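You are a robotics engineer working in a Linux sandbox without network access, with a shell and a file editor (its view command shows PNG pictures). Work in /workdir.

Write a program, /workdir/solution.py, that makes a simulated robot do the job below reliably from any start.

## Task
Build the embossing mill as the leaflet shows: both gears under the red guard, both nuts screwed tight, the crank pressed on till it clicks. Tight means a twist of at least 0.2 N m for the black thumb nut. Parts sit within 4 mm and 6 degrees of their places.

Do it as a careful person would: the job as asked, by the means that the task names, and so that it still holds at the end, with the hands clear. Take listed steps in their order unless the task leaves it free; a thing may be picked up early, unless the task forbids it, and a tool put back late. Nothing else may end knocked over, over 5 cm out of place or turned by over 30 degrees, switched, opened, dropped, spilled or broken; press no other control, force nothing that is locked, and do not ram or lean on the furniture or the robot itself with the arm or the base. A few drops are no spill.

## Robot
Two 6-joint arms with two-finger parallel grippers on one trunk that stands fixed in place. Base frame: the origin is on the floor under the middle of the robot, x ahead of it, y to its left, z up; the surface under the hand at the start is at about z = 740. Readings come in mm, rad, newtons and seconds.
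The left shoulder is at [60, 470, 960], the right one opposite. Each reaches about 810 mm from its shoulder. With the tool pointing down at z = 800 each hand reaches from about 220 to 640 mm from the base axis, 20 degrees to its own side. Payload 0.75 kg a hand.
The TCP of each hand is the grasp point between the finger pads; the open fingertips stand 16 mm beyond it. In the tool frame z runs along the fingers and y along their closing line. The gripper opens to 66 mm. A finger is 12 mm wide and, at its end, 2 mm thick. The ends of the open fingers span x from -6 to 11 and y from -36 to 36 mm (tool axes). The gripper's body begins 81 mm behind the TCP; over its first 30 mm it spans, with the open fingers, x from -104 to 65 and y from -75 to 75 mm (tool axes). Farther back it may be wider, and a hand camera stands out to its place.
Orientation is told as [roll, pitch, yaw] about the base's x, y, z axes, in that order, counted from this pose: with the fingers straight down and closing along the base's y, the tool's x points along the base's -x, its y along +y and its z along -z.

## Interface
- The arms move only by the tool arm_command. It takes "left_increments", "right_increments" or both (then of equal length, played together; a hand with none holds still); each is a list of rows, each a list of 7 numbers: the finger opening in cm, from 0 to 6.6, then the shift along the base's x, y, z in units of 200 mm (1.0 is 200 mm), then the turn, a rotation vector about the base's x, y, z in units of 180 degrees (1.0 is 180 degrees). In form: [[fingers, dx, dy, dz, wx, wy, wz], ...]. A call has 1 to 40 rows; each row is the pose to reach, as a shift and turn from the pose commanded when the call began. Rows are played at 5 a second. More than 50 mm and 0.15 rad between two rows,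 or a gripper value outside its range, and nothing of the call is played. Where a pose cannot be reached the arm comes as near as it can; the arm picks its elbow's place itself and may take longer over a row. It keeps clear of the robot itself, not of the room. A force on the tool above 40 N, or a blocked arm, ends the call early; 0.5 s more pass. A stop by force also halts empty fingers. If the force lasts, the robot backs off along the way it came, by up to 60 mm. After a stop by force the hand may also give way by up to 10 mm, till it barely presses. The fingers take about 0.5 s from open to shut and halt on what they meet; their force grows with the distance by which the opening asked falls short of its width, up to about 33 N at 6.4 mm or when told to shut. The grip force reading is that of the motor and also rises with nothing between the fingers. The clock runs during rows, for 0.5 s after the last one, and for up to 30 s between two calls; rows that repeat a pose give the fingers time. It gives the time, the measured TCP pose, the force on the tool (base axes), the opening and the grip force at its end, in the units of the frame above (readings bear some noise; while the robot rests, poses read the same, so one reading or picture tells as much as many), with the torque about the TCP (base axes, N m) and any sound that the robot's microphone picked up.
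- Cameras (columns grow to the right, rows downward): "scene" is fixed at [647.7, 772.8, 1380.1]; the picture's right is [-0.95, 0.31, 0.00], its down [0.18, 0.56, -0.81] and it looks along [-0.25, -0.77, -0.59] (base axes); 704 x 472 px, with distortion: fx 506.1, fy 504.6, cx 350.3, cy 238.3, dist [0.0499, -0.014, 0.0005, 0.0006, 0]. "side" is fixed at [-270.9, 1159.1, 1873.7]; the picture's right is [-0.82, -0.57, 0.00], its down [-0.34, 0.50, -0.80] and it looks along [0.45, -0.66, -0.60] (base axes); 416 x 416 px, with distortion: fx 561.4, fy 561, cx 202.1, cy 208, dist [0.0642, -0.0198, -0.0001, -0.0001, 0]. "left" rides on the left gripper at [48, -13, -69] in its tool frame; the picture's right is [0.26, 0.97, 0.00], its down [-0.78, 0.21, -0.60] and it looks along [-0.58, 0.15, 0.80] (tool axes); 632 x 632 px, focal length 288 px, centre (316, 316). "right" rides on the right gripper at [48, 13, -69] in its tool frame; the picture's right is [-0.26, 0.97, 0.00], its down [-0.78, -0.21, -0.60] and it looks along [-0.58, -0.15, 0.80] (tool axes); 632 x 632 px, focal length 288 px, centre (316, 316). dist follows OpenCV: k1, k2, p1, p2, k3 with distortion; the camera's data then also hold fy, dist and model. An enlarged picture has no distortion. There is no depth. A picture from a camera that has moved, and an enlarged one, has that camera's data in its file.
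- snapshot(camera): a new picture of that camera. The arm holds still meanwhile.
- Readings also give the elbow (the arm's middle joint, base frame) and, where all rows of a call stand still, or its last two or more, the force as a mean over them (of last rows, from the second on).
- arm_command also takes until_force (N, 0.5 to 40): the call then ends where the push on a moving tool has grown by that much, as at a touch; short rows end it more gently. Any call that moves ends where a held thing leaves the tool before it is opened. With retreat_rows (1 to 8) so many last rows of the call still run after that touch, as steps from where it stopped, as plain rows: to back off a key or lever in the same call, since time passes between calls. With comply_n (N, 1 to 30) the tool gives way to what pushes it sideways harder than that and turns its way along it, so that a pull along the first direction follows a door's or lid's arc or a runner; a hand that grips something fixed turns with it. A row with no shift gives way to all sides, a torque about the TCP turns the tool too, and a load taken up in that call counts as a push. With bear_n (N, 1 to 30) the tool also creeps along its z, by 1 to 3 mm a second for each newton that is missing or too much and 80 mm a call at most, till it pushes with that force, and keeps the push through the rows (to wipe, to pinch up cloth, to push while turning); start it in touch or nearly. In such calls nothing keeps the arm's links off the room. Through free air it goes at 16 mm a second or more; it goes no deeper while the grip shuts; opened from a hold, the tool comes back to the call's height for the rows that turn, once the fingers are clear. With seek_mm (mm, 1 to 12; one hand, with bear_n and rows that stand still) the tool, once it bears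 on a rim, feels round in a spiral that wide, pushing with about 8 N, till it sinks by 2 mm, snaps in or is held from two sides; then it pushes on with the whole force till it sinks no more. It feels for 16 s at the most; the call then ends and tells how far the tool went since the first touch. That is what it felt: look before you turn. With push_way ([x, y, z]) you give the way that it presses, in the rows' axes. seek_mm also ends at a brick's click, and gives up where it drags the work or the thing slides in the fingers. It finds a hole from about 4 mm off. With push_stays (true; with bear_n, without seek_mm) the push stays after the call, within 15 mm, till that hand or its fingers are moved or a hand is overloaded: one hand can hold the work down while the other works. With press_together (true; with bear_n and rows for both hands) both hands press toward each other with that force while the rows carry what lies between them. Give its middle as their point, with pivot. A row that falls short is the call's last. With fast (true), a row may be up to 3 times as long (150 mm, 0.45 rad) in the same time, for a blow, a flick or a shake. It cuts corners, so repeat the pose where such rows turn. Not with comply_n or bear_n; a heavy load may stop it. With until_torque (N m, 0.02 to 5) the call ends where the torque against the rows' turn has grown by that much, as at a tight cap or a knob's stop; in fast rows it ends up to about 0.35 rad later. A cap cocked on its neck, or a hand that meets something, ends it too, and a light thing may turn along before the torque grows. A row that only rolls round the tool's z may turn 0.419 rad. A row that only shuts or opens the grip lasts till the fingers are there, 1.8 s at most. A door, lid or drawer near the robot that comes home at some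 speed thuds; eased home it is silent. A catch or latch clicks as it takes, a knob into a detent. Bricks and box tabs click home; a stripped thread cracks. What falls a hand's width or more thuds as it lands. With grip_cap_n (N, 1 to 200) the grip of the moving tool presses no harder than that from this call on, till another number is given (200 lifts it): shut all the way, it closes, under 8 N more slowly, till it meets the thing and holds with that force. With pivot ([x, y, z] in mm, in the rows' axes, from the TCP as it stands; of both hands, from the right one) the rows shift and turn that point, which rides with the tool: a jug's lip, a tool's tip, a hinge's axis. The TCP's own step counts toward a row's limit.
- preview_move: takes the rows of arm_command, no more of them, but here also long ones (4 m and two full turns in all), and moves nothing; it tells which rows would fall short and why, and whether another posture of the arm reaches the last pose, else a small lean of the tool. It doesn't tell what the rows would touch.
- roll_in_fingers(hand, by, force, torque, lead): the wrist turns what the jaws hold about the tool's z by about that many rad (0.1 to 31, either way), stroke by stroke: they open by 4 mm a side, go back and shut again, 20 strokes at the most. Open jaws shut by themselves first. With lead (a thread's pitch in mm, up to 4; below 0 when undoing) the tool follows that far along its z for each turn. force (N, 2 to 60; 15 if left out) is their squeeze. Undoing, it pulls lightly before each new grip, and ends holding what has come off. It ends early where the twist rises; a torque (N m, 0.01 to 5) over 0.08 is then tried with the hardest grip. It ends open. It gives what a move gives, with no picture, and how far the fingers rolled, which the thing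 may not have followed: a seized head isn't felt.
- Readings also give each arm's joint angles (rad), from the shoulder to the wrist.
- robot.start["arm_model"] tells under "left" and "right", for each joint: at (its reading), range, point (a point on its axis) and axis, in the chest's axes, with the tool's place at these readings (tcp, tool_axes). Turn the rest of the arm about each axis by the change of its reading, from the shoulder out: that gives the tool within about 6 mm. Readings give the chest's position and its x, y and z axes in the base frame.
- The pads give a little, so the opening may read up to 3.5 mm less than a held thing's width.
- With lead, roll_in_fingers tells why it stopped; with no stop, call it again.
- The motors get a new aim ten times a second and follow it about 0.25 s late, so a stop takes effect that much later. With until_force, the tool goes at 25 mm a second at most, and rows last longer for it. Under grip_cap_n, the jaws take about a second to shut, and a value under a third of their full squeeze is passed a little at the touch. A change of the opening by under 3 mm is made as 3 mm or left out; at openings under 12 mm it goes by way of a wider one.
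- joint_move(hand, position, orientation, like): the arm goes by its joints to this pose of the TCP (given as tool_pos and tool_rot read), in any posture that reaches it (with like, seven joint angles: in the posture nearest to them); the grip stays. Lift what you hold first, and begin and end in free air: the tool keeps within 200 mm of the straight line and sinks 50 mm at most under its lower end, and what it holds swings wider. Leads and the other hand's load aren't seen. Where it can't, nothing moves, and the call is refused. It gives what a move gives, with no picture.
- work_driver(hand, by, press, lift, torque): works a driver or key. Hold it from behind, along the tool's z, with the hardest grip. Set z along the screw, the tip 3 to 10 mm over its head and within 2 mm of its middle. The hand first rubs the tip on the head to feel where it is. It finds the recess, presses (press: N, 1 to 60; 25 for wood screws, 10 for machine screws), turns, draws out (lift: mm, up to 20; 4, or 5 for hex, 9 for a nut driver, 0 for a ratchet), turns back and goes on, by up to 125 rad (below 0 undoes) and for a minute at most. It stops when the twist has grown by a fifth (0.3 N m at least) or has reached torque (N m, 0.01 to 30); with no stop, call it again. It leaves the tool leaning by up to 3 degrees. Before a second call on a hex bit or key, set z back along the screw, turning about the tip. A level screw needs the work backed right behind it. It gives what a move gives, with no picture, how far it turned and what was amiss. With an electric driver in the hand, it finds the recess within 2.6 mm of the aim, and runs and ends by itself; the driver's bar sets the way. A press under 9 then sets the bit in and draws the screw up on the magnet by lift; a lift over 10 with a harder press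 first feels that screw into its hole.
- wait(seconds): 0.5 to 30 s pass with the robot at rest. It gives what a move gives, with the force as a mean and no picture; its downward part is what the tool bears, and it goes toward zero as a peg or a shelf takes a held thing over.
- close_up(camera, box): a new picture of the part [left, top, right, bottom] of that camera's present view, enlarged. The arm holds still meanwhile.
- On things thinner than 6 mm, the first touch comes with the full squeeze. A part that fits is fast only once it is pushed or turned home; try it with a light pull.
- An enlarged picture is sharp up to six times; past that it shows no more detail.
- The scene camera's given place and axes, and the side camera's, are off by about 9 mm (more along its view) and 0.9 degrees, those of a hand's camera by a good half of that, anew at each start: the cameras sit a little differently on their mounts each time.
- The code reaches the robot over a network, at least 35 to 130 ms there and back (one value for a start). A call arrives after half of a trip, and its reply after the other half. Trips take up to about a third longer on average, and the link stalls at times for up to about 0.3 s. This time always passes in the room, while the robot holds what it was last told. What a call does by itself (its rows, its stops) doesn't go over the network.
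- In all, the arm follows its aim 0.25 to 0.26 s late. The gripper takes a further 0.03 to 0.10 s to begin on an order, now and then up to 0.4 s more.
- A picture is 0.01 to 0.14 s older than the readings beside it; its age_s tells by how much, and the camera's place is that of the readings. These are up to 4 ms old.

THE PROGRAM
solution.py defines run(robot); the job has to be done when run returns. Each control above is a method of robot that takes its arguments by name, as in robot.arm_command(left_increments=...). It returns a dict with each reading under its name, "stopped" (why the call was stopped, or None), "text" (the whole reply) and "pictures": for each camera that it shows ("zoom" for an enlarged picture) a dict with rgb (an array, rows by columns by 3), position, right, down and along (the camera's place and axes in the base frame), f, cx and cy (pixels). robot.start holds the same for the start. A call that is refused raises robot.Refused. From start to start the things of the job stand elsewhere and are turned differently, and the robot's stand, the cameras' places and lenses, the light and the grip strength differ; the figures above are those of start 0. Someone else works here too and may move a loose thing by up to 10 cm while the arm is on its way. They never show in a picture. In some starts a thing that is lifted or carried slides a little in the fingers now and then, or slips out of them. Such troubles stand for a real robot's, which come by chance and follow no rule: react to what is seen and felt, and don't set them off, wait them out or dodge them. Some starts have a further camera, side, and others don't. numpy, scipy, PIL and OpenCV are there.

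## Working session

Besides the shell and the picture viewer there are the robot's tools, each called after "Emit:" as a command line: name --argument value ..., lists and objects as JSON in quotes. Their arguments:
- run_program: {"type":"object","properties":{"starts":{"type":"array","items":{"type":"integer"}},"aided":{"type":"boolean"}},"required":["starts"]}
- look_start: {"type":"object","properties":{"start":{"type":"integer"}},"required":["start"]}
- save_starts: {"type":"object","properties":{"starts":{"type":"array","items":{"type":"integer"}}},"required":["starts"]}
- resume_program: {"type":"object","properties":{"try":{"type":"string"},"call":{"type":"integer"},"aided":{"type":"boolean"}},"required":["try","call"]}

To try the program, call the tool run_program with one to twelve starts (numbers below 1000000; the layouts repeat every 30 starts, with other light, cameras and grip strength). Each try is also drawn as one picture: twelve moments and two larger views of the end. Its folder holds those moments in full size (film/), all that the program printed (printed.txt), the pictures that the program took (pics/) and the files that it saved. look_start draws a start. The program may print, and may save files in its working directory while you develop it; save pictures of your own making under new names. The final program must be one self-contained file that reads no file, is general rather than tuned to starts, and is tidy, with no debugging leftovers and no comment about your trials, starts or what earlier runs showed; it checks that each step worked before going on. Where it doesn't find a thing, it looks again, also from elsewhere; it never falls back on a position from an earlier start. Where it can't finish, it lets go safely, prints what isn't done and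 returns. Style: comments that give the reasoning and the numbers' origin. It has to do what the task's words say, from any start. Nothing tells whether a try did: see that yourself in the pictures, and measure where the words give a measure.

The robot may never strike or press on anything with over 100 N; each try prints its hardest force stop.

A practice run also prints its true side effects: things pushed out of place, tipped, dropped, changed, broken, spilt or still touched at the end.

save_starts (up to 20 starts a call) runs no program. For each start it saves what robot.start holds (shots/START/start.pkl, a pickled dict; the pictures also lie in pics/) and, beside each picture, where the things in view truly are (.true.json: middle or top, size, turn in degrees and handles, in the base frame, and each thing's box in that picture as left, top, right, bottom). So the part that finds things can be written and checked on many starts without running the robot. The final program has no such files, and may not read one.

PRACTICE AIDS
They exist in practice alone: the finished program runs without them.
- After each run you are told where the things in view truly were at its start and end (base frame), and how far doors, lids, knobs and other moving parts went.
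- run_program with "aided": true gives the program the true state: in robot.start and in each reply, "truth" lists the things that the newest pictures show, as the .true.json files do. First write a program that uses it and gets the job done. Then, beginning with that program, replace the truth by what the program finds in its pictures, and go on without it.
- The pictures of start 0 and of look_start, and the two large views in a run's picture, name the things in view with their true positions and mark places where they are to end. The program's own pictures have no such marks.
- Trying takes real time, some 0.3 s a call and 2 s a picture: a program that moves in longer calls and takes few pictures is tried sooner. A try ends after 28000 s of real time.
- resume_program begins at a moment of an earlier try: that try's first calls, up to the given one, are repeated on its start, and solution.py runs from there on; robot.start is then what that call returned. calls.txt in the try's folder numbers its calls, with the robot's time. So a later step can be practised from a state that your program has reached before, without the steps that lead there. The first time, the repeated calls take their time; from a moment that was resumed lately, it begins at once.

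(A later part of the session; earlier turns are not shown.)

```bash
cd /workdir && cat src/k_shoving.py src/k_survey.py
```

```text
# ----------------------------------------------------------------------------------------
# A part may lie so that no grip reaches it. The shut fingertips can still bear on its top, from
# any side, and shove it nearer: they grip better than the table does. Their push far outweighs
# the part, so the friction centres right under them, and it follows them without turning.
# ----------------------------------------------------------------------------------------

SHOVE_N = 8.0


class Shove:
    """The tool's pose as it bears on the part, and its move from there."""

    def __init__(self, cost, arm, start, move):
        self.cost, self.arm, self.start, self.move = cost, arm, start, move

    def result(self, thing, times=1.0):
        return Thing(thing.shape, shifted(thing.T, self.move * times), thing.kind)

    def meets(self, thing, other):
        """Whether the hand or the shoved thing would come nearer to the other than to the table."""
        points = np.vstack([apply(self.start, hand_points(0)), apply(thing.T, thing.shape.skin) + 6 * UP])
        points = np.vstack([points + self.move * t for t in (0, 0.5, 1)])
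        return clearance(points, np.zeros(len(points)), [other]) < clearance(points, np.zeros(len(points)), [])


def bearing_points(thing):
    """A few points of its top that lie 8 mm, or else 4, within a face that is about level."""
    low, high = thing.corners().min(0) - 4, thing.corners().max(0) + 4
    cells = np.mgrid[low[0]:high[0]:2, low[1]:high[1]:2, low[2]:high[2]:0.5].transpose(1, 2, 3, 0)
    inside = np.array([thing.shape.distance(apply(inv(thing.T), row.reshape(-1, 3))) < 0 for row in cells])
    tops = cells[:, :, 0].copy()
    tops[..., 2] = heights = (cells[..., 2] * inside.reshape(cells.shape[:3])).max(2)
    for mm in (8, 4):
        rise = cv2.morphologyEx(heights, cv2.MORPH_GRADIENT, np.ones((mm + 1, mm + 1)))
        points = tops[(rise < mm + 0.6) & (heights > 0)]
        if len(points):
            outer = points[(points[:, :2] @ circle(1.0, sides=6).T).argmax(0)]
            return np.vstack([outer, points[np.linalg.norm(points - points.mean(0), axis=1).argmin()]])
    return []


def overreach(arm, tools, shifts):
    """For each shift, by how many mm the best of these poses is too far with the shoulder at its stop."""
    tools = tools[-tools[:, 2, 2] > np.cos(58 * DEG)]
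    wrists = tools[:, :3, 3] - HAND_LENGTH * tools[:, :3, 2] - arm.shoulder + shifts[..., None, :]
    elbow = rot_y(arm.high[1] - 0.1) @ UPPER_ARM
    span = np.hypot(np.hypot(wrists[..., 0], wrists[..., 1]) - elbow[0], wrists[..., 2] - elbow[2])
    return span.min(-1, initial=FOREARM + 200) - FOREARM


def slides(arms, thing, things):
    """The straight moves that the part is free to make, those first that lead on to easy reach."""
    points = apply(thing.T, thing.shape.skin[::4])
    shifts = np.insert(np.indices((61, 61)).transpose(1, 2, 0) * 6.0 - 180, 2, 0, 2)
    # A mat's edge stops it, unless it lies partly on that mat already; even then it climbs badly.
    under = [other for other in things if not other.kind and (Ground([other]).room(points) == 0).mean() > 0.2]
    ground, mats = Ground([other for other in things if other not in under]), Ground(under)
    crowded = np.array([(6 - ground.room(row[:, None] + points)).clip(0, None).sum(1) for row in shifts])
    borne = np.array([(mats.room(row[:, None] + points) == 0).mean(1) for row in shifts])
    distance = np.min([np.linalg.norm(thing.centre() + shifts - arm.shoulder, axis=2) for arm in arms], 0)
    free = (crowded <= crowded[30, 30] * 1.1) & (distance < distance[30, 30] + 15) & on_table(thing.centre() + shifts, things)
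    short = np.min([[overreach(arm, thing.T @ thing.kind.grips, row) for row in shifts] for arm in arms], 0)
    shelf = (thing.centre() + shifts - SHELF + 100)[..., :2].min(2).clip(0, None)        # where the palm lacks room
    here = best = np.where(free, short.clip(-60, None) / 6 + distance / 15 + shelf / 10, np.inf)
    for _ in range(50):         # the best that can be had from each place on, at 1 for 100 mm of way
        best = np.where(free, np.minimum(best, cv2.erode(best, np.ones((3, 3))) + 0.06), np.inf)
    moves = []
    for way in circle(1.0, sides=36):
        doubt, climb = sum(3 * np.exp(4 * (way @ other[:2] - 1)) for other in thing.balked), 0.0
        for cells in range(1, 24):
            at = tuple((30 + cells * way).round().astype(int))
            if not free[at]:
                break
            climb = max(climb, borne[at] - borne[30, 30])
            if cells % 4 == 3 and best[at] < best[30, 30] - 0.02 * cells:
                moves.append((best[at] + here[at] / 10 + doubt + 3 * climb, shifts[at]))
    return [move for _, move in sorted(moves, key=lambda pair: pair[0])]


def plan_shove(arms, thing, things):
    """The most promising shove that a hand can make, or None."""
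    others, hands = [other for other in things if other is not thing], []
    for arm in arms:
        heading = np.arctan2(*(thing.centre() - arm.shoulder)[1::-1])
        turns = [rot_z(heading + side) @ rot_y(-tilt) @ rot_z(roll * np.pi / 2) @ DOWN
                 for tilt, side, roll in itertools.product((0.2, 0.5, 0.7, 0.83, 0.95), (-0.4, 0, 0.4), range(4))]
        tools = np.reshape([by_the_tips(point + R @ (np.sign(R[2].round(2)) * (4.5, 1, 0)), R)      # on their lower edge
                            for point in bearing_points(thing) for R in turns], (-1, 4, 4))
        costs = lifting(arm, tools)
        for cost, T in zip(costs[costs < np.inf], tools[costs < np.inf]):
            # On a small or grooved part the fingers' slanting backs may touch before the tips do.
            early = next((mm for mm in range(9) if hand_clearance(shifted(T, UP * mm), 0, [thing]) > -0.5), None)
            if early is not None and hand_clearance(shifted(T, UP * (early + 5)), 0, others) > 3:
                hands.append((cost + 0.5 * early, arm, shifted(T, UP * early)))
    hands = sorted(hands, key=lambda hand: hand[0])[:30]
    for move in slides(arms, thing, others)[:60]:
        for cost, arm, T in hands:
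            if (lifting(arm, shifted(T, move)[None])[0] < cost + 1.5
                    and all(hand_clearance(shifted(T, d + UP * 4), 0, others) > 3 for d in (UP * 40, move / 3, move * 2 / 3, move))):
                return Shove(REGRIP + cost, arm, T, move)
    return None
# ----------------------------------------------------------------------------------------
# Finding the parts. Each patch of a fitting colour is enlarged and searched for the part's
# edges, and each pose found is tried on the pictures from the other lookouts.
# ----------------------------------------------------------------------------------------

# In the order of search: what may hide others, or is unmistakable, comes first.
COLOURS = {'guard': 'red', 'plate': 'green', 'brass': 'gold', 'steel': 'grey', 'table': 'grey', 'crank': 'grey',
           'white': 'light', 'spacer': 'dark', 'nut': 'dark', 'bronze': 'gold'}


class Spot:
    """A patch in a top view, the kinds that it has yet to be searched for, and an enlarged picture."""

    def __init__(self, top, points, kinds, view):
        self.top, self.points, self.kinds, self.view = top, points, kinds, view
        self.untried = list(kinds)


class Finding(Thing):
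    def __init__(self, kind, T, cov, odds):
        super().__init__(kind.shape, T, kind, cov)
        self.odds, self.evidence, self.scores = odds, 0.0, []

    def sure(self):
        return sum(score > self.kind.clear + 0.08 for score in self.scores) >= 2


class Survey:
    def __init__(self, known, wanted):
        """`wanted` gives for each name how many such parts are missing from `known`."""
        self.known, self.wanted = [thing for thing in known if thing.kind], wanted
        self.tops, self.spots, self.findings = [], [], []
        self.visited = []           # where puzzle() has sent the camera
        self.leaflet = [thing for thing in known if not thing.kind and thing.shape.high[2] > 100]

    def open_kinds(self):
        names = [finding.kind.name for finding in self.result(sure=True)]
        return [KINDS[name] for name in COLOURS if names.count(name) < self.wanted.get(name, 0)]

    def explained(self, spot, things):
        return at_cells(morph(spot.top.cover(things + self.leaflet), cv2.MORPH_DILATE, 8), spot.points).mean() > 0.55

    def add(self, view):
        """Takes a whole picture in, and enlarges what is new in it."""
        top, wanted, zooms = TopView(view), self.open_kinds(), []
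        self.tops.append(top)
        self.find_leaflet()
        solid = self.known + self.result(sure=True)
        for colour in dict.fromkeys(COLOURS[kind.name] for kind in wanted):
            # A part may also have fallen on the base.
            cover = top.cover(self.leaflet + [thing for thing in solid if colour == 'green' or thing.kind.name != 'base'])
            for patch in patches(top.masks[colour] & ~morph(cover | top.leaflet, cv2.MORPH_DILATE, 10), 110):
                points = GROUND_POINTS[patch]
                length = max(cv2.minAreaRect(points[:, :2].astype(np.float32))[1])
                kinds = [kind for kind in wanted if COLOURS[kind.name] == colour and 0.65 < length / kind.shape.radius < 4.5]
                if kinds:
                    rim = circle(max(max(kind.shape.radius for kind in kinds) * 1.3, length / 2) + 10, sides=8)
                    rim = points.mean(0) + np.insert(rim, 2, 0, 1)
                    fitting = [zoom for zoom in zooms if zoom.shows(rim) == 1]
                    zooms += [] if fitting else [close_view(view.arm, rim, 5)]
                    self.spots.append(Spot(top, points, kinds, (fitting or zooms)[-1]))
        sure = self.result(sure=True)
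        for finding in self.findings:
            if not any(overlap(finding, other) for other in sure):
                self.test(finding, top)

    def test(self, finding, top):
        """Refines a pose by a lookout's best picture of it, and adds up what speaks for it."""
        def shown(view):
            return view.shows(finding.corners()) * (1 + 1e-5 * view.f)

        view = max((spot.view for spot in self.spots if spot.top is top), key=shown, default=None)
        cells = top.cover([finding]) & top.seen
        if view is None or shown(view) < 0.6 or cells.sum() < 20:
            return
        solid = self.known + [other for other in self.result(sure=True) if not overlap(finding, other)]
        # From one lookout to the next, the arm's calibration is off by about 1.5 mm.
        fit = refine(finding.shape, finding.T, finding.cov + spread(1.5, 0.5), view.camera(), view,
                     screens(view, finding, solid), reach_mm=3.0)
        colour = top.masks[COLOURS[finding.kind.name]][cells].mean()
        if fit.score > max(finding.kind.least, 0.42) and colour > 0.2 and fit.count * finding.shape.step > 3 * finding.shape.radius:
            finding.T, finding.cov = fit.T, fit.cov
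            finding.evidence += finding.odds * evidence(finding.shape, fit) * (1 - top.bare[cells].mean()) ** 2
            finding.scores.append(fit.score)

    def examine(self, spot, kind):
        at = spot.points.mean(0) - 4 * UP
        deck = at + (spot.top.eye - at) * (TABLE_Z + DECK_Z - at[2]) / (spot.top.eye[2] - at[2])
        if at_cells(ground_mask(thing.corners() for thing in self.known if thing.kind.name == 'base'), deck):
            at = deck
        blockers = screens(spot.view, Thing(kind.shape, pose(at - kind.shape.middle)), self.known + self.result(sure=True))
        reach = max(8 + 0.5 * kind.shape.radius, np.ptp(spot.points, axis=0).max() / 2 - kind.shape.radius / 2)
        for odds, T, cov in find(kind, spot.view, at, reach, blockers):
            finding = Finding(kind, gear_first(T, spot.view) if kind.name in ('steel', 'brass') else T, cov, odds)
            for top in sorted(self.tops, key=lambda top: top is not spot.top):
                self.test(finding, top)
            if max(finding.scores, default=0) > kind.clear:
                self.findings.append(finding)

    def identify(self):
        """Searches the spots, largest first, till each kind is found in full."""
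        for kind in self.open_kinds():
            for spot in sorted((spot for spot in self.spots if kind in spot.untried), key=lambda spot: -len(spot.points)):
                if kind in self.open_kinds() and not self.explained(spot, self.result(sure=True)):
                    spot.untried.remove(kind)
                    self.examine(spot, kind)
                    for other in self.spots:
                        other.view.forget()

    def result(self, sure=False):
        """The best findings, no two in one place and no more of a kind than are missing."""
        chosen = []
        for finding in sorted(self.findings, key=lambda finding: -finding.evidence):
            if (sum(other.kind is finding.kind for other in chosen) < self.wanted[finding.kind.name]
                    and not any(overlap(finding, other) for other in chosen + self.known)):
                chosen.append(finding)
        return [finding for finding in chosen if finding.sure() or not sure]

    def puzzle(self):
        """The point that most deserves a closer look, or None."""
        found, wanted = self.result(), self.open_kinds()
        spots = [spot for spot in self.spots if set(spot.kinds) & set(wanted) and not self.explained(spot, found)]
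        points = ([finding.centre() for finding in found if not finding.sure()]
                  + [spot.points.mean(0) for spot in sorted(spots, key=lambda spot: -len(spot.points))])
        for point in points:
            if all(norm(point - other) > 50 for other in self.visited):
                self.visited.append(point)
                return tuple(point)
        return None

    def votes(self, colour, things=()):
        return sum(1.0 * (top.masks[colour] & ~top.cover(things) & ~top.leaflet) for top in self.tops)

    def find_leaflet(self):
        """It is a card that leans back by 32 degrees; only its foot shows where it truly is."""
        sheets = patches(sum(1.0 * top.leaflet for top in self.tops) > self.votes('wood'), 2500)
        if sheets:
            sheet = max(sheets, key=np.sum)
            nearest = np.where(sheet, GROUND_POINTS[..., 0], np.inf).min(0)
            foot = sheet & (abs(GROUND_POINTS[..., 0] - np.median(nearest[nearest < np.inf]) - 8) < 16)
            self.leaflet = [slab(foot, TABLE_Z + 260, np.tan(30 * DEG))]

    def fixtures(self, things):
        """Boxes round the mats, the wooden holder and the leaflet."""
        mat, wood = self.votes('mat', things), self.votes('wood', things)
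        mats = [slab(patch, MAT_Z) for patch in patches(morph(mat > wood, cv2.MORPH_OPEN, 14), 9000)]
        inside = morph(ground_mask(thing.corners() for thing in mats), cv2.MORPH_ERODE, 10)
        holders = [slab(patch, HOLDER_Z) for patch in patches(morph(inside & (wood > mat), cv2.MORPH_OPEN, 14), 1500)]
        return mats + holders + self.leaflet


def overlap(a, b):
    """Whether two things would take up the same room."""
    small, large = sorted((a, b), key=lambda thing: thing.shape.radius)
    if norm(a.centre() - b.centre()) > a.shape.radius + b.shape.radius:
        return False
    return (large.shape.distance(apply(inv(large.T) @ small.T, small.shape.skin)) < 1.5).mean() > 0.2
```

```bash
cd /workdir && cat src/l_hands.py
```

```text
# ----------------------------------------------------------------------------------------
# Getting about, looking, picking up and putting down.
# ----------------------------------------------------------------------------------------

EMPTY_GAP = 4.0     # shut fingers read less than this; the thinnest grip reads 6


class Hands:
    def __init__(self, robot):
        self.robot = robot
        self.arms = [Arm(robot, 'left'), Arm(robot, 'right')]
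        self.calibration = Calibration(self.arms)
        self.base = Thing(SHAPES['base'], self.calibration.base(), KINDS['base'])
        self.things = []
        self.busy = None            # the arm that is not parked
        self.stalled = []           # steps in which pulls of the base were stopped of late
        self.chance = np.random.default_rng(1)

    def others(self, thing):
        return [other for other in self.things if other is not thing]

    def loose_parts(self):
        return [thing for thing in self.others(self.base) if thing.kind and thing.fitted is None]

    def fixed_things(self):
        return [thing for thing in self.things if thing not in self.loose_parts()]

    def neighbours(self, thing, mm):
        """The loose parts that come this near to a thing, nearest first."""
        ground = Ground([thing])
        gaps = [(ground.room(other.corners()).min(), other) for other in self.loose_parts() if other is not thing]
        return [other for gap, other in sorted(gaps, key=lambda pair: pair[0]) if gap < mm]

    def hindrances(self, part):
        """The loose parts that are in the way of the grip that would be best without them."""
        loose, fixed = [other for other in self.loose_parts() if other is not part], self.fixed_things()
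        costs = np.min([pick_costs(arm, part, fixed) for arm in self.arms], 0)
        T, width = grounded(part, fixed) @ part.kind.grips[costs.argmin()], part.kind.widths[costs.argmin()]
        return [other for other in loose if costs.min() < np.inf and best_opening(T, width, [other]) > best_opening(T, width, [])]

    def parking(self, arm):
        """High over its own side, out of the other arm's way."""
        return arm.inverse(pose((330, -400 * arm.sign, 1080), DOWN))

    def park(self):
        if self.busy:
            if self.busy.adrift:
                self.busy.rest()
            self.busy.swing(route(self.busy, self.parking(self.busy), self.things), fast=not self.busy.held)
            self.busy = None

    def travel(self, arm, T):
        if self.busy is not arm:
            self.park()
            arm.jump(self.parking(arm))     # a stop of either hand resets both commands
        if arm.adrift:
            arm.rest()
        self.busy = arm
        goal = arm.solve(T)
        if np.isnan(goal).any():
            raise Setback('it is out of reach')
        stopped = arm.swing(route(arm, goal, self.things), fast=not arm.held)
        note('travel', change(arm.tool(), T)[:3], (arm.q - goal) * 1000, stopped or '')
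        if stopped or abs(arm.q - goal).max() > 0.1:
            raise Setback('the arm was stopped on its way')
        arm.retrim(goal)

    # --- looking ---

    def viewpoint(self, point, distance, arms, earlier):
        """(arm, tool pose) for looking at a point, unlike the `earlier` poses. None if there is none."""
        options = []
        for arm in arms:
            heading = np.arctan2(*(point - arm.shoulder)[1::-1])
            for tilt, side, roll, far in itertools.product((0, 0.25, 0.5, 0.75), (-0.8, 0, 0.8), (-1.5, 0, 1.5), (1, 1.3, 1.7)):
                R = rot_z(heading + side) @ rot_y(-tilt) @ rot_z(roll) @ DOWN
                # Seen nearly along the tool's axis, a thing shows clear of the fingers.
                way = R @ unit((-0.1, 0, 1))
                T = pose(point - way * distance * far - R @ arm.mount[:3, 3], R)
                cost = 3 * (far - 1) + 3 * abs(np.arccos(-way[2]) - 0.5) + 0.3 * abs(roll) + 0.5 * (arm is not self.busy)
                cost += sum(15 * max(R[:, 2] @ E[:3, 2] - 0.85, 0) + 2 * np.exp((R * E[:3, :3]).sum() - 3) for E in earlier)
                options.append((cost + 0.3 * self.chance.random() + 0.5 * strain(arm, T[None])[0], arm, T))
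        for cost, arm, T in sorted(options, key=lambda option: option[0]):
            eye = apply(T, arm.mount[:3, 3])
            sight = np.linspace(eye, point + 60 * unit(eye - point), 30)
            if (cost < np.inf and hand_clearance(T, FULL_GAP, self.things) > 15
                    and clearance(sight, np.zeros(30), self.things) > 6):
                return arm, T
        return None

    def tour(self, point, distance, count, arms=None):
        """Takes a camera to different viewpoints of a point, and yields the arm at each."""
        earlier = []
        for _ in range(count):
            choice = self.viewpoint(point, distance, arms or self.arms, earlier)
            if choice:
                arm, T = choice
                earlier.append(T)
                arm.opening = FULL_GAP
                self.travel(arm, T)
                yield arm

    def in_the_way(self, view, thing):
        if view.arm.held:
            view.arm.held.T = view.arm.tool(view.q) @ view.arm.hold
        return screens(view, thing, self.things)

    def place_mill(self):
        self.base.T = self.calibration.base()
        for thing in self.things:
            if thing.fitted is not None:
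                thing.T = self.base.T @ thing.fitted

    def see_base(self, arm, least=0.42):
        view = close_view(arm, self.base.corners(), 20)
        fit = self.calibration.fit_base(view, self.in_the_way(view, self.base))
        note('base', round(fit.score, 2), fit.count, show=(view, self.base.shape, fit.T))
        if fit.score < least or fit.count < 40:
            return False
        surprise = self.calibration.surprise(view, fit)
        if surprise > 35:       # the base has moved, unless the fit is a poor one
            note('   SURPRISE', surprise, fit.score)
            if fit.score < 0.53:
                return False
            self.calibration.loosen(15, 8)
        self.calibration.learn(view, fit)
        self.place_mill()
        return True

    def check_base(self, arm):
        if not self.see_base(arm):
            self.base.lost = True
            raise Setback('the base is not where it was')

    def sight(self, arm, thing, slide):
        """The best fit of a thing within `slide` mm of where it was."""
        view = close_view(arm, thing.corners(), slide + 8)
        cov = thing.cov + spread(0.4 * slide, 0.5 * slide)
        blockers = self.in_the_way(view, thing)
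        fit = refine(thing.shape, thing.T, cov, view.camera(), view, blockers, slide)
        fit = other_way_round(thing, fit, view.camera(), view, blockers) or fit
        note('see', thing.kind.name, round(fit.score, 2), fit.count, change(thing.T, fit.T)[:3], change(thing.T, fit.T)[3:] / DEG, fit.T[:3, 3],
             show=(view, thing.shape, inv(view.camera()) @ fit.T))
        return fit

    def see(self, arm, thing, slide, least=None):
        """Looks at a thing that should be about where it was. Gives how far off it is, or None."""
        fit = self.sight(arm, thing, slide)
        if fit.score < (least or thing.kind.least) or fit.count * thing.shape.step < 2.5 * thing.shape.radius:
            return None
        moved = thing.kind.apart(thing.T, fit.T)
        thing.T, thing.cov = fit.T, fit.cov
        return moved

    def see_held(self, arm, view=None):
        """Measures how the part sits in the fingers. It is sought ever farther from where it sat
        till it shows about as well as it did before. False if it isn't seen."""
        thing = arm.held
        if arm.gap < EMPTY_GAP:
            raise Setback('it slipped out of the fingers')
        view = view or close_view(arm, apply(arm.tool() @ arm.hold, thing.shape.corners), 12)
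        # Between the fingers it can slide and swing, but hardly go sideways.
        pinch = carry(arm.hold[:3, 3] - (TIP_X, 0, TIP_Z - 2))
        best, blockers = None, self.in_the_way(view, thing)
        for slide, doubt, margin in ((0, 1, 0.0), (3, 1, 0.03), (10, 3, 0.08)):
            cov = pinch @ spread((2 * doubt, 0.4, 2 * doubt), (1.5, 5 * doubt, 1.5)) @ pinch.T
            fit = refine(thing.shape, arm.hold, cov, arm.mount, view, blockers, slide)
            # A jump has to fit clearly better, and not just by showing fewer edges.
            if not best or (fit.score > best.score + margin and (
                    best.score < thing.kind.least or fit.score * fit.count > (1 + 2 * margin) * best.score * best.count)):
                best = fit
            if best.score > max(thing.kind.least + 0.05, arm.hold_score - 0.1):
                break
        note('held', round(best.score, 2), slide, change(arm.hold, best.T)[:3], change(arm.hold, best.T)[3:] / DEG, arm.gap,
             show=(view, thing.shape, inv(arm.mount) @ best.T))
        other = other_way_round(thing, best, arm.mount, view, blockers)
        if other:
            arm.hold, arm.hold_score, thing.origin = other.T, other.score, thing.origin @ inv(best.T) @ other.T
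            raise Setback('it is the other way round')
        if best.score < thing.kind.least:
            return False
        arm.hold, arm.hold_score = best.T, best.score
        return True

    # --- gripping ---

    def approach(self, arm, thing, g):
        """Brings the open hand to a little before the grip."""
        others = self.others(thing)
        T = grounded(thing, others) @ thing.kind.grips[g]
        arm.opening = best_opening(T, thing.kind.widths[g], others)[1]
        for back in (75, 50, BACK_OFF):
            start = backed(T, back)
            if np.isfinite(strain(arm, start[None])[0]) and all(
                    hand_clearance(backed(T, b), arm.opening, others) > 3 for b in np.arange(back, BACK_OFF, -15)):
                break
        self.travel(arm, start)

    def check_place(self, arm, thing, slide, limit):
        moved = self.see(arm, thing, slide)
        thing.lost = moved is None
        if thing.lost or moved > limit:
            raise Setback('it is not where it was')

    def close_on(self, arm, thing, g):
        width = thing.kind.widths[g]
        if norm(arm.settle(thing.T @ thing.kind.grips[g], 2.5)[:3]) > 6.5:      # a free hand misses by under 5 mm
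            thing.blocked.append(g)
            raise Setback("something is in the fingers' way")
        arm.grip(0)
        note('gap', arm.gap, width)
        if not width - 4.5 < arm.gap < width + 3.5:
            raise Setback('the fingers did not close on it')

    def pick(self, arm, thing, g):
        G, others = thing.kind.grips[g], self.others(thing)
        thing.failed.append((thing.T @ G)[:3, :3])      # till it has been let go where it should
        self.approach(arm, thing, g)
        self.check_place(arm, thing, 8, 18)
        for other in self.neighbours(thing, 35):
            self.see(arm, other, 5, other.kind.clear)
        cost, arm.opening = best_opening(grounded(thing, others) @ G, thing.kind.widths[g], others)
        if cost == np.inf or strain(arm, (thing.T @ G)[None])[0] == np.inf:
            raise Setback('there is no room for the fingers')
        arm.follow(arm.line(backed(thing.T @ G, 16)))
        self.check_place(arm, thing, 3, 6)
        self.close_on(arm, thing, g)
        # Shutting centres the part and squares it to the fingers; the rest of the miss stays.
        miss = change(inv(G), inv(arm.tool()) @ thing.T)
        arm.held, arm.hold, arm.hold_score = thing, nudge(inv(G), miss * (1, 0, 1, 0, 1, 0)), 0.9
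        thing.origin = thing.T
        in_mill = Ground([self.base]).room(thing.centre()) == 0
        lift = max(40, in_mill * (TABLE_Z + STUD_TOP + 10 - thing.corners()[:, 2].min()))
        arm.follow(arm.line(shifted(arm.tool(), UP * lift)))
        if not self.see_held(arm):
            raise Setback('it does not show in the fingers')

    def withdraw(self, arm, mm=45.0):
        """Draws the open hand back along its fingers, or as much of that as it can."""
        for way in (backed(arm.tool(), mm), shifted(arm.tool(), UP * mm)):
            path = arm.line(way)
            if (path[:, 2] > 0.35).all():
                return arm.follow(path, hold=0)
        return arm.swing([raised(arm.q, mm / 500)])

    def let_go(self, arm, spare=7.0):
        thing, arm.held = arm.held, None
        thing.T, thing.cov = arm.tool() @ arm.hold, spread(2, 4)
        arm.grip(min(arm.gap + spare, FULL_GAP))

    def put_down(self, arm, place):
        thing = arm.held
        self.travel(arm, shifted(place, UP * 35) @ inv(arm.hold))
        self.see_held(arm)
        arm.follow(arm.line(shifted(place, UP * 8) @ inv(arm.hold)), hold=0)
        arm.follow(arm.line(shifted(place, -UP * 1.5) @ inv(arm.hold), 3.0))
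        self.let_go(arm, 10)
        self.withdraw(arm)
        thing.failed, thing.blocked = [], []
        self.check_place(arm, thing, 5, np.inf)

    def set_aside(self, arm, keep_free):
        """Puts down what the hand holds: on a free spot if that suits the grip, else where it was."""
        thing, others = arm.held, self.others(arm.held)
        places = lying_places(thing.kind, free_spots(self.arms, others + keep_free, thing.shape.radius))
        tools = np.reshape(places, (-1, 4, 4)) @ inv(arm.hold)
        costs = lifting(arm, tools)
        fitting = (places[k] for k in np.argsort(costs) if costs[k] < np.inf and hand_clearance(tools[k], arm.gap + 10, others) > 0)
        self.put_down(arm, next(fitting, thing.origin))

    def set_down(self, arm):
        """Lowers what the hand holds right where it is, for when there is no way to a better place."""
        path = arm.line(shifted(arm.tool(), UP * (TABLE_Z - arm.tool()[2, 3])), 3.0)
        least = min(arm_clearance(arm, arm.q, self.things) - 1.5, -1)
        arm.follow(np.array([arm.q, *itertools.takewhile(lambda q: arm_clearance(arm, q, self.things) > least, path)]))
        arm.held.lost = True
        self.let_go(arm)
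        self.withdraw(arm)

    def find_again(self, thing, slide):
        """Looks at a thing from a good viewpoint, or from two if need be."""
        thing.lost = all(self.see(arm, thing, slide) is None for arm in self.tour(thing.centre(), 240, 2))
        if thing.lost:
            raise Setback('it is not where it was')

    def shove(self, thing, shove):
        arm, before = shove.arm, thing.centre()
        self.find_again(thing, 8)
        if norm(thing.centre() - before) > 8:
            return
        start = shifted(shove.start, thing.centre() - before)
        self.travel(arm, shifted(start, UP * 45))
        arm.grip(0)
        arm.settle(shifted(start, UP * 6), 3)
        arm.resistance = UP * SHOVE_N
        arm.follow(arm.line(start, 3.0))
        note('pressed', change(start, arm.tool())[:3], arm.force)
        way, length = unit(shove.move), norm(shove.move)
        arm.resistance = SHOVE_N * (UP - 0.4 * way)
        # Fingers that have slid off the part would drag the mat along, so it is watched. They
        # hide most of it, and it may turn under them.
        tips = apply(arm.tool(), (TIP_X, 0, TIP_Z))
        spot, stages = apply(inv(thing.T), tips), [0, *np.arange(15, length - 10, 35), length]
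        for first, last in zip(stages, stages[1:]):
            stopped = arm.follow(arm.line(shifted(start, way * last), 4.0, shifted(start, way * first)))
            now = apply(arm.tool(), (TIP_X, 0, TIP_Z))
            thing.T, thing.cov = shifted(thing.T, (now - apply(thing.T, spot)) * (1, 1, 0)), spread((3, 3, 2), (3, 3, 6))
            fit = self.sight(arm, thing, 15)
            thing.T = fit.T if fit.score > thing.kind.least else thing.T
            behind = (now - apply(thing.T, spot))[:2] @ way[:2] > 9 or (fit.count > 25 and fit.score < thing.kind.least - 0.1)
            note('shoved', way * last, now - tips, arm.force, now - apply(thing.T, spot), behind)
            if stopped or behind or now[2] < tips[2] - 7:
                thing.balked += [way] if first < 20 else []
                break
        arm.resistance = np.zeros(3)
        arm.follow(arm.line(shifted(arm.tool(), UP * 45)))
        thing.cov = spread((5, 5, 2), (3, 3, 8))
        self.find_again(thing, 15)

    # --- sliding the base ---

    def pull(self, pin, step, count):
        """Makes one pull, or as much of it as a hand can follow. False if none can begin it."""
        kind, others = self.base.kind, self.others(self.base)
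        near = np.flatnonzero(abs(apply_each(kind.grips, (TIP_X, 0, TIP_Z))[:, 0] - pin[0]) < 5)
        pins = apply_each(kind.grips[near], (TIP_X, 0, TIP_Z))[:, :2]
        places = [np.tile(self.calibration.place, (len(near), 1))]
        for _ in range(count):
            places.append(dragged(places[-1], pins, step))
        tools = np.array([[self.calibration.base(p) for p in row] for row in places]) @ kind.grips[near]
        options = []
        for arm in self.arms:
            costs = strain(arm, tools) + 2 * (1.3 - np.nan_to_num(arm.solve(tools)[..., 2])).clip(0, None)
            costs[0] += strain(arm, lifted(tools[0], -50 * tools[0, :, :3, 2]))
            costs[1:][abs(np.diff(arm.solve(tools)[..., 5], axis=0)) > 1] = np.inf
            costs = np.maximum.accumulate(costs)
            # Pushing away from the shoulder meets the most friction in the joints.
            costs += max(unit(step) @ unit(tools[0, 0, :2, 3] - arm.shoulder[:2]), 0) + 0.4 * arm.stalls
            for k, n in enumerate(np.isfinite(costs).sum(0) - 1):
                if n >= min(count, 3):
                    options.append((costs[n, k] + kind.costs[near[k]] + 0.4 * (count - n), arm, k, n))
        for _, arm, k, n in sorted(options, key=lambda option: option[0]):
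            if min(hand_clearance(T, 60, others) for T in tools[:n + 1:2, k]) > 4:
                break
        else:
            return False
        g = near[k]
        note('pull', arm.name, pin, step, count, n, kind.widths[g], np.arccos(-tools[0, k, 2, 2]) / DEG)
        arm.opening = min(kind.widths[g] + 16, FULL_GAP)
        start = next(T for T in (backed(tools[0, k], mm) for mm in (85, 70, 50)) if np.isfinite(strain(arm, T[None])[0]))
        self.travel(arm, start)
        self.check_base(arm)
        arm.follow(arm.line(backed(self.base.T @ kind.grips[g], 10)), hold=0)
        self.close_on(arm, self.base, g)
        for first in range(0, n, 5):
            places = [self.calibration.place]
            for _ in range(int(min(5, n - first) * norm(step) / DRAG_ROW_MM)):
                places.append(dragged(places[-1], pins[k], unit(step) * DRAG_ROW_MM))
            path = arm.solve(np.array([self.calibration.base(p) for p in places[1:]]) @ kind.grips[g])
            if np.isnan(path).any() or abs(path[:, 5] - arm.q[5]).max() > 1:
                break
            # On the way out the shoulder's friction reads as an upward force, which lifting cancels.
            lift = 5 + 4 * unit(step) @ unit(arm.tool()[:2, 3] - arm.shoulder[:2])
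            arm.resistance = -np.r_[DRAG_N * unit(step), lift]
            stopped = arm.follow(path, hold=1, ease=4)
            T = arm.tool() @ inv(kind.grips[g])
            note('  pulled', change(arm.tool(), arm.tool(path[-1]))[:3], arm.force, arm.gap, places[-1] * (1, 1, 1 / DEG), stopped or '')
            self.calibration.place = np.r_[T[:2, 3], places[-1][2] + wrap(np.arctan2(T[1, 0], T[0, 0]) - places[-1][2])]
            self.calibration.loosen(*((10, 8) if stopped else (4, 4)))
            self.place_mill()
            arm.stalls += bool(stopped)
            self.stalled = self.stalled + [step] if stopped else self.stalled[1:]
            if not self.see_base(arm) or stopped or arm.gap < kind.widths[g] - 4:
                break
            note('    crept', change(arm.tool(), self.base.T @ kind.grips[g])[:3])
            if norm(change(arm.tool(), self.base.T @ kind.grips[g])[:3]) > 6:       # the fingers creep off the post
                break
        arm.resistance = np.zeros(3)
        arm.follow([arm.q], hold=0)
        arm.grip(min(kind.widths[g] + 16, FULL_GAP))
        self.withdraw(arm, 80)
        self.calibration.loosen(2, 2)
        self.check_base(arm)
        return True
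```

```bash
cd /workdir && cat src/m_fitting.py src/n_fastening.py
```

```text
# ----------------------------------------------------------------------------------------
# Fitting a held part. One picture shows both the part and the mill, so their relative pose is
# known to about 0.2 mm. The arm itself lands within 1 to 2 mm; what is left of that is taken
# up by the parts' chamfers or by feeling round.
# ----------------------------------------------------------------------------------------

BEARING_N = 4.5     # the arm gives 1 mm a newton, so this keeps a part down through its misses


class Fitting:
    """Heights count from the seat, against the way in which the part goes in."""

    def __init__(self, hands, arm, seat, goal):
        self.hands, self.arm, self.seat, self.goal = hands, arm, seat, goal
        self.thing = arm.held
        # Feeling round would cock a nut, and twist the crank in the fingers.
        self.may_feel = seat.kind.name not in ('nut', 'crank')
        self.part, self.height = shifted(goal, seat.outset), seat.rise + 25
        hands.travel(arm, hands.base.T @ self.part @ inv(arm.hold))
        self.outset = arm.q
        hands.see_held(arm)
        hands.check_base(arm)
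        self.mill = hands.base.T        # as this hand's readings have it just here
        last = self.tool(shifted(goal, seat.way * seat.early))
        note('room', strain(arm, last[None])[0], hand_clearance(last, arm.gap, hands.others(self.thing)))
        if strain(arm, last[None])[0] == np.inf or hand_clearance(last, arm.gap, hands.others(self.thing)) < -4:
            raise Setback('it sits too badly in the fingers')

    def tool(self, part):
        return self.mill @ part @ inv(self.arm.hold)

    def move(self, parts):
        """Takes the part through these poses in the mill."""
        return self.arm.follow(self.arm.solve(np.array([self.tool(part) for part in parts])))

    def go(self, *heights):
        return self.move([shifted(self.goal, self.seat.way * h) for h in heights])

    def measure(self, tag=''):
        """Sees where the part is in the mill. Gives its height."""
        hands, arm, seat, B = self.hands, self.arm, self.seat, self.hands.base.T
        shape = self.thing.shape
        front = shape.corners[shape.corners @ seat.way < shape.low @ seat.way + 20]
        entry = apply(B @ shifted(self.goal, seat.way * seat.rise), front)
        view = close_view(arm, np.vstack([entry, apply(arm.tool() @ arm.hold, shape.corners)]), 18)
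        if not hands.see_held(arm, view):
            raise Setback('it does not show in the fingers')
        lever = carry(B[:3, 3] - entry.mean(0))
        fit = refine(hands.base.shape, B, lever @ spread(1.2, 0.25) @ lever.T, view.camera(), view,
                     hands.in_the_way(view, hands.base))
        note('local', fit.score, fit.count, apply(fit.T @ inv(B), entry.mean(0)) - entry.mean(0), show=(view, hands.base.shape, inv(view.camera()) @ fit.T))
        if fit.score < 0.42:
            hands.check_base(arm)
        self.mill = fit.T if fit.score > 0.42 else hands.base.T
        self.part = inv(self.mill) @ arm.tool() @ arm.hold
        off = change(self.goal, self.part)
        self.height = off[:3] @ seat.way
        self.aside = off[:3] - self.height * seat.way
        note('  ' + tag, self.aside, 'over entry', self.height - seat.rise, 'left', self.height, off[3:] / DEG, arm.force)
        return self.height

    def feel(self):
        """Bears lightly on the rim and feels round for the opening."""
        arm = self.arm
        rows = [[arm.opening / 10, 0, 0, 0, 0, 0, 0]] * 2
        arm.read(arm.robot.arm_command(**{arm.name + '_increments': rows}, bear_n=4, seek_mm=2,
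                                       push_way=list(-self.mill[:3, :3] @ self.seat.way)))
        arm.rest()

    def hover(self, play):
        """Steps anew, from just outside the rim, till the part is lined up within `play` mm."""
        rim = self.seat.rise
        for tries in range(8):
            first = np.clip(self.height + 1.5, rim + 5, rim + 15)
            self.go(first, *np.linspace(first, rim + 3.5, 4))
            aimed = self.arm.solve(self.tool(shifted(self.goal, self.seat.way * (rim + 3.5))))
            if self.measure('HOVER') > rim + 0.5:
                self.arm.retrim(aimed)
                if abs(self.aside).max() < play * (1 + tries / 6):
                    return

    def enter(self, depth):
        """Gets the part `depth` past the rim at which it first can touch."""
        rim = self.seat.rise
        for tries in range(6):
            if self.seat.kind.name == 'crank':
                self.hang_on()
            else:
                self.hover(self.seat.play)
                self.go(*np.arange(self.height - 1.5, rim - depth - 3, -1.5), rim - depth - 3)
            if self.is_in(depth, 'DOWN'):
                return
            if tries % 2 and self.may_feel:
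                self.feel()
                if self.is_in(depth, 'FELT'):
                    return
        raise Setback('it does not go in')

    def is_in(self, depth, tag=''):
        height = self.measure(tag)
        if norm(self.aside) > 8:
            raise Setback('it has twisted in the fingers')
        return height < self.seat.rise - depth

    def hang_on(self):
        """The crank goes on level, and both the arm and the pictures get heights least right. So
        it bears lightly on the roller's end, too high and with its top leading, and is drawn
        down till its bore catches on the roller. Friction holds it back by some 4 mm."""
        goal, rim = self.goal, self.seat.rise

        def leaned(share, above, height=0.0):
            return pose(goal[:3, 3] + (height, 0, above), rot_y(-10 * DEG * share) @ goal[:3, :3])

        try:
            self.goal = leaned(1, 2.5)
            self.hover(1.2)
        finally:
            self.goal = goal
        self.move([leaned(1, 2.5, rim + mm) for mm in (2, 1, 0)])
        self.arm.resistance = 0.6 * BEARING_N * self.mill[:3, 0]
        self.move([leaned(1, above, rim - 1) for above in np.arange(2, -7, -1)])
        self.move([leaned(share, -6 * share, rim - 6 + 5 * share) for share in np.arange(0.8, -0.1, -0.2)])
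        self.arm.resistance = np.zeros(3)

    def lower_corner(self, side):
        """Where the foot's low corner is, and how far beyond its seat to that side, outward, and over the rim."""
        seat = self.seat
        at = apply(self.part @ inv(self.goal), seat.corner(side))
        return apply(self.mill, at), np.array([side, seat.outward, UP]) @ (at - seat.corner(side) - UP * seat.rise)

    def poise(self, side, offset):
        """Leans the part, with its low corner 5 mm over the socket and 4 mm within its walls."""
        def leaned(height):
            return shifted(self.seat.leaning(side, 1, 4, height) @ self.goal, offset)

        for tries in range(5):
            start, way = self.part, change(self.part, leaned(10))
            self.move([nudge(start, way * t + np.r_[UP * 12 * t * (1 - t), 0, 0, 0]) for t in np.arange(1, 7) / 6]
                      + [leaned(7), leaned(5)])
            aimed = self.arm.solve(self.tool(leaned(5)))
            self.measure('LEANED')
            self.arm.retrim(aimed)
            miss = apply((self.part - leaned(5)) @ inv(self.goal), self.seat.corner(side))
            note('     corner', offset, miss, (self.arm.q - aimed) * 1000)
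            if abs(miss[:2]).max() < 1.6 + 0.2 * tries:
                break
        self.move([leaned(height) for height in (3, 1, -1, -3, -4)])

    def hook(self, side):
        """Bears down on the dipped corner and draws it to both walls, aiming 2 mm beyond them.
        False if it is not in the socket. A corner on the deck reads up to 1.2 mm below it."""
        R, drawn = self.mill[:3, :3], False
        self.arm.resistance = UP * BEARING_N
        for _ in range(5):
            self.measure('HOOK')
            point, (along, out, over) = self.lower_corner(side)
            note('     low', np.array([along, out, over]))
            if over > -1.2 and max(along, out) > -0.5:
                return False
            if drawn and (over < -4.5 or (over < -2.2 and min(along, out) > -1.5)):
                break
            drawn = over < -1.2
            self.arm.sway(point, [-1.5 * UP] + [R @ self.seat.outward * (2 - out), R @ side * (2 - along)] * int(drawn))
        return drawn

    def tip_in(self):
        """The sockets have sharp rims and only 0.3 mm of play. So the part is leaned till one
        corner of its foot hangs 3 mm lower than the next, that corner is dipped in and drawn into
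        the socket's own, and the part is stood up as it sinks. This forgives 3 mm each way."""
        arm, seat, others = self.arm, self.seat, self.hands.others(self.thing)

        def cost(side):
            T = self.tool(seat.leaning(side) @ self.goal)
            away = self.mill[:3, :3] @ side @ (T[:3, 3] - arm.shoulder) > 0     # reaching out, the hand tends to rise
            return 3 * leaning_strain(arm, T[None])[0] + crowding(hand_clearance(T, arm.gap, others)) + 0.3 * away

        def stand_up(*steps):
            self.move([shifted(seat.leaning(side, *step) @ self.goal, offset * swing) for step in steps])

        side = min(seat.sides, key=cost)
        note('side', side, cost(side), cost(-side))
        # Pictures tell least well how far the part has swung between the fingers, so later
        # tries aim to one side and the other.
        swing = unit(np.cross((self.goal @ inv(arm.hold))[:3, 1], UP))
        for offset in (0, 0, 0, 2.5, -2.5):
            self.poise(side, offset * swing)
            hooked = self.hook(side)
            if hooked:
                arm.resistance = BEARING_N * (UP - 0.4 * self.mill[:3, :3] @ (seat.outward + side))
                stand_up(*[(share, -1, 5 * share - 8.5) for share in np.arange(0.9, 0.25, -0.1)])
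            arm.resistance = np.zeros(3)
            if hooked and self.measure('TIPPED') < seat.rise - 3 and norm(self.aside) < 3.5:
                stand_up((0.2, 0, -9), (0.1, 0, -11), (0, 0, -12), (0, 0, -13.5))
                self.measure('STOOD')
                return
        raise Setback('it does not go in')

    def lower(self, height):
        """Slides it on, a little farther than `height`, since the arm is soft."""
        for tries in range(3):
            if tries == 2 and self.height > height + 4 and self.may_feel:
                self.feel()
                self.measure('FELT')
            if self.height > height + 1.5:
                self.go(*np.linspace(self.height, height - 2, int((self.height - height) / 6) + 3)[1:])
                self.measure('LOWERED')
        if self.height > height + 6:
            raise Setback('it sticks on its way in')

    def insert(self):
        name = self.seat.kind.name
        if name == 'nut':
            return self.enter(1.5)      # as far as the stud's tapered end lets it go without turning
        if self.seat.foot:
            self.tip_in()
        else:
            self.enter(4.5)             # resting on a chamfer, it can be nearly 4 mm down
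        if name in ('steel', 'brass'):
            self.lower(22)              # the drum is lined up anew before it sinks between the bearings
        return self.lower(self.seat.early)

    def back_out(self):
        """Straight out, as far as the arm can follow, and then to where the fitting began."""
        arm, mm = self.arm, max(self.seat.rise + 12 - self.height, 0)
        arm.resistance = np.zeros(3)
        out = arm.line(shifted(arm.tool(), self.mill[:3, :3] @ self.seat.way * mm), 8.0)
        arm.follow(np.vstack([out[~np.isnan(out).any(1)], self.outset]))
# ----------------------------------------------------------------------------------------
# Making fast: the nuts are screwed down, and the crank is pressed home.
# ----------------------------------------------------------------------------------------

PITCH = 1.0
STROKE = 2.6        # the wrist turns from -2.6 to 2.6 rad of its range of pi each way
NUT_OPENING = 36.0
TIGHT = 0.42        # N m: the 0.2 that is asked for, 0.1 for the wrist's friction, and a margin


class Screwing:
    """The fingertips' middle is 2.9 mm off the tool's axis, so the arm has to circle the nut's."""

    def __init__(self, hands, arm, seat, left):
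        self.hands, self.arm, self.seat, self.nut = hands, arm, seat, seat.thing
        self.left = left            # how far the nut has yet to go down
        self.place()

    def place(self):
        self.nut.fitted = shifted(self.seat.T, UP * self.left)
        self.nut.T, self.nut.cov = self.hands.base.T @ self.nut.fitted, spread((0.5, 0.5, 2), 1)

    def roll(self):
        return self.arm.q[5] * self.arm.sign

    def around(self, roll):
        """The tool's pose for gripping the nut with the wrist at this angle."""
        tips = self.nut.T[:3, 3] - 1.5 * UP
        plain = self.arm.solve(by_the_tips(tips, DOWN))[5] * self.arm.sign
        return by_the_tips(tips, DOWN @ rot_z(roll - plain))

    def look(self):
        self.place()
        if self.hands.see(self.arm, self.nut, 2) is not None:
            self.left = max(self.nut.T[2, 3] - TABLE_Z - self.seat.T[2, 3], 0)

    def regrip(self, roll, newtons):
        arm = self.arm
        arm.grip(NUT_OPENING)
        rolls = np.linspace(self.roll(), roll, int(abs(roll - self.roll()) / 0.38) + 2)[1:]
        arm.follow(arm.solve(np.array([self.around(r) for r in rolls])), hold=1, fast=True)
        self.look()
        if abs(change(arm.tool(), self.around(roll))[:3]).max() > 2.5:
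            arm.settle(self.around(roll), 2.5)
        arm.grip(0, newtons)
        if not 21 < arm.gap < 29:
            raise Setback('the nut is not on its stud')

    def stroke(self):
        """One turn of the wrist. True if the twist rose."""
        arm, start, T, axis = self.arm, self.roll(), self.arm.tool(), self.nut.T[:3, 3]
        turns = np.linspace(0, STROKE - start, int(abs(STROKE - start) / 0.38) + 2)[1:]
        path = arm.solve(np.array([pose(axis, rot_z(-turn)) @ pose(-axis) @ T for turn in turns]))
        stopped = arm.follow(path, hold=0, fast=self.left > 1.3, until_torque=0.12)     # gently as it comes to its seat
        note('  STROKE', self.left, self.roll() - start, arm.gap, arm.twist, arm.force, apply(inv(arm.tool()), axis), (stopped or '')[:70])
        self.left = max(self.left - PITCH * (self.roll() - start) / (2 * np.pi), 0)
        if stopped:
            arm.rest()
        return bool(stopped)

    def tighten(self):
        """Small steps of the wrist alone, with the full squeeze, till the twist is there."""
        arm = self.arm
        self.regrip(-1.0, 200)
        twists = []
        while len(twists) < 40 and not (len(twists) > 1 and np.mean(twists[-2:]) > TIGHT):
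            arm.play([arm.aim + np.r_[np.zeros(5), 0.03 * arm.sign]] * 2)
            twists.append(arm.twist)
        note('  TWISTS', self.left, np.array(twists) * 100)
        arm.follow([arm.q], hold=0)
        return np.mean(twists[-2:]) > TIGHT and self.left < 1.5

    def screw(self, gripped):
        """A light squeeze while running it down lets the nut centre itself between the pads."""
        for _ in range(16):         # the thread is 8.5 mm long, and a stroke makes 0.8
            if not gripped:
                self.regrip(-STROKE, 12)
            gripped, down = False, self.left < 0.2
            if (self.stroke() and self.left < 1.5 or down) and self.tighten():
                self.arm.grip(NUT_OPENING)
                self.nut.fitted = self.seat.T
                return
        raise Setback('the nut does not come tight')


def press_crank(hands, seat):
    """One hand holds the mill by its top plate; the other pushes on the hub with its shut tips."""
    holder, pusher = sorted(hands.arms, key=lambda arm: apply(inv(hands.base.T), arm.shoulder)[0])
    face = seat.thing.fitted[0, 3] + 23.6      # the hub's outer face, before the push

    def holding():
        return hands.base.T @ by_the_tips((-8, 0, POST_TOP + 1), rot_y(-20 * DEG) @ DOWN @ rot_z(np.pi))

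    def pushing(before):
        return hands.base.T @ by_the_tips((face + before, 0, seat.T[2, 3]), rot_y(45 * DEG) @ DOWN, tip_x=7.8)

    holder.opening = 64
    hands.travel(holder, backed(holding(), 60))
    hands.check_base(holder)
    holder.settle(holding(), 2.5)
    holder.grip(0)
    note('holder', holder.gap, hand_clearance(holding(), 62, hands.things))
    if not 46 < holder.gap < 54:
        raise Setback('the fingers did not close on the top plate')
    hands.busy = None               # it stays where it is while the other arm works
    try:
        pusher.opening = FULL_GAP
        hands.travel(pusher, shifted(pushing(25), UP * 20))
        hands.check_base(pusher)
        pusher.grip(0, 8)
        pusher.settle(pushing(9), 1.5, 3)
        way = hands.base.T[:3, 0]
        holder.resistance = -12 * way
        holder.follow([holder.q], hold=1)
        # Friction in the joints takes about a quarter of each push; the arm stops itself at 40 N.
        for newtons in range(0, 45, 5):
            pusher.resistance = newtons * way
            stopped = pusher.follow([pusher.solve(pushing(-2))])
            note('  PUSH', newtons, apply(inv(hands.base.T) @ pusher.tool(), (7.8, 0, TIP_Z)), pusher.force, pusher.clicks, stopped or '')
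            if stopped or pusher.clicks + holder.clicks:
                break
        pusher.resistance = np.zeros(3)
        pusher.follow(pusher.line(pushing(20)), hold=0)
    finally:
        holder.resistance, pusher.resistance = np.zeros(3), np.zeros(3)
        holder.rest()
        holder.grip(64)
        hands.withdraw(holder, 60)
        hands.park()
        hands.busy = holder
        hands.calibration.loosen(2, 2)
    if not pusher.clicks + holder.clicks:
        raise Setback('the crank did not click')
```

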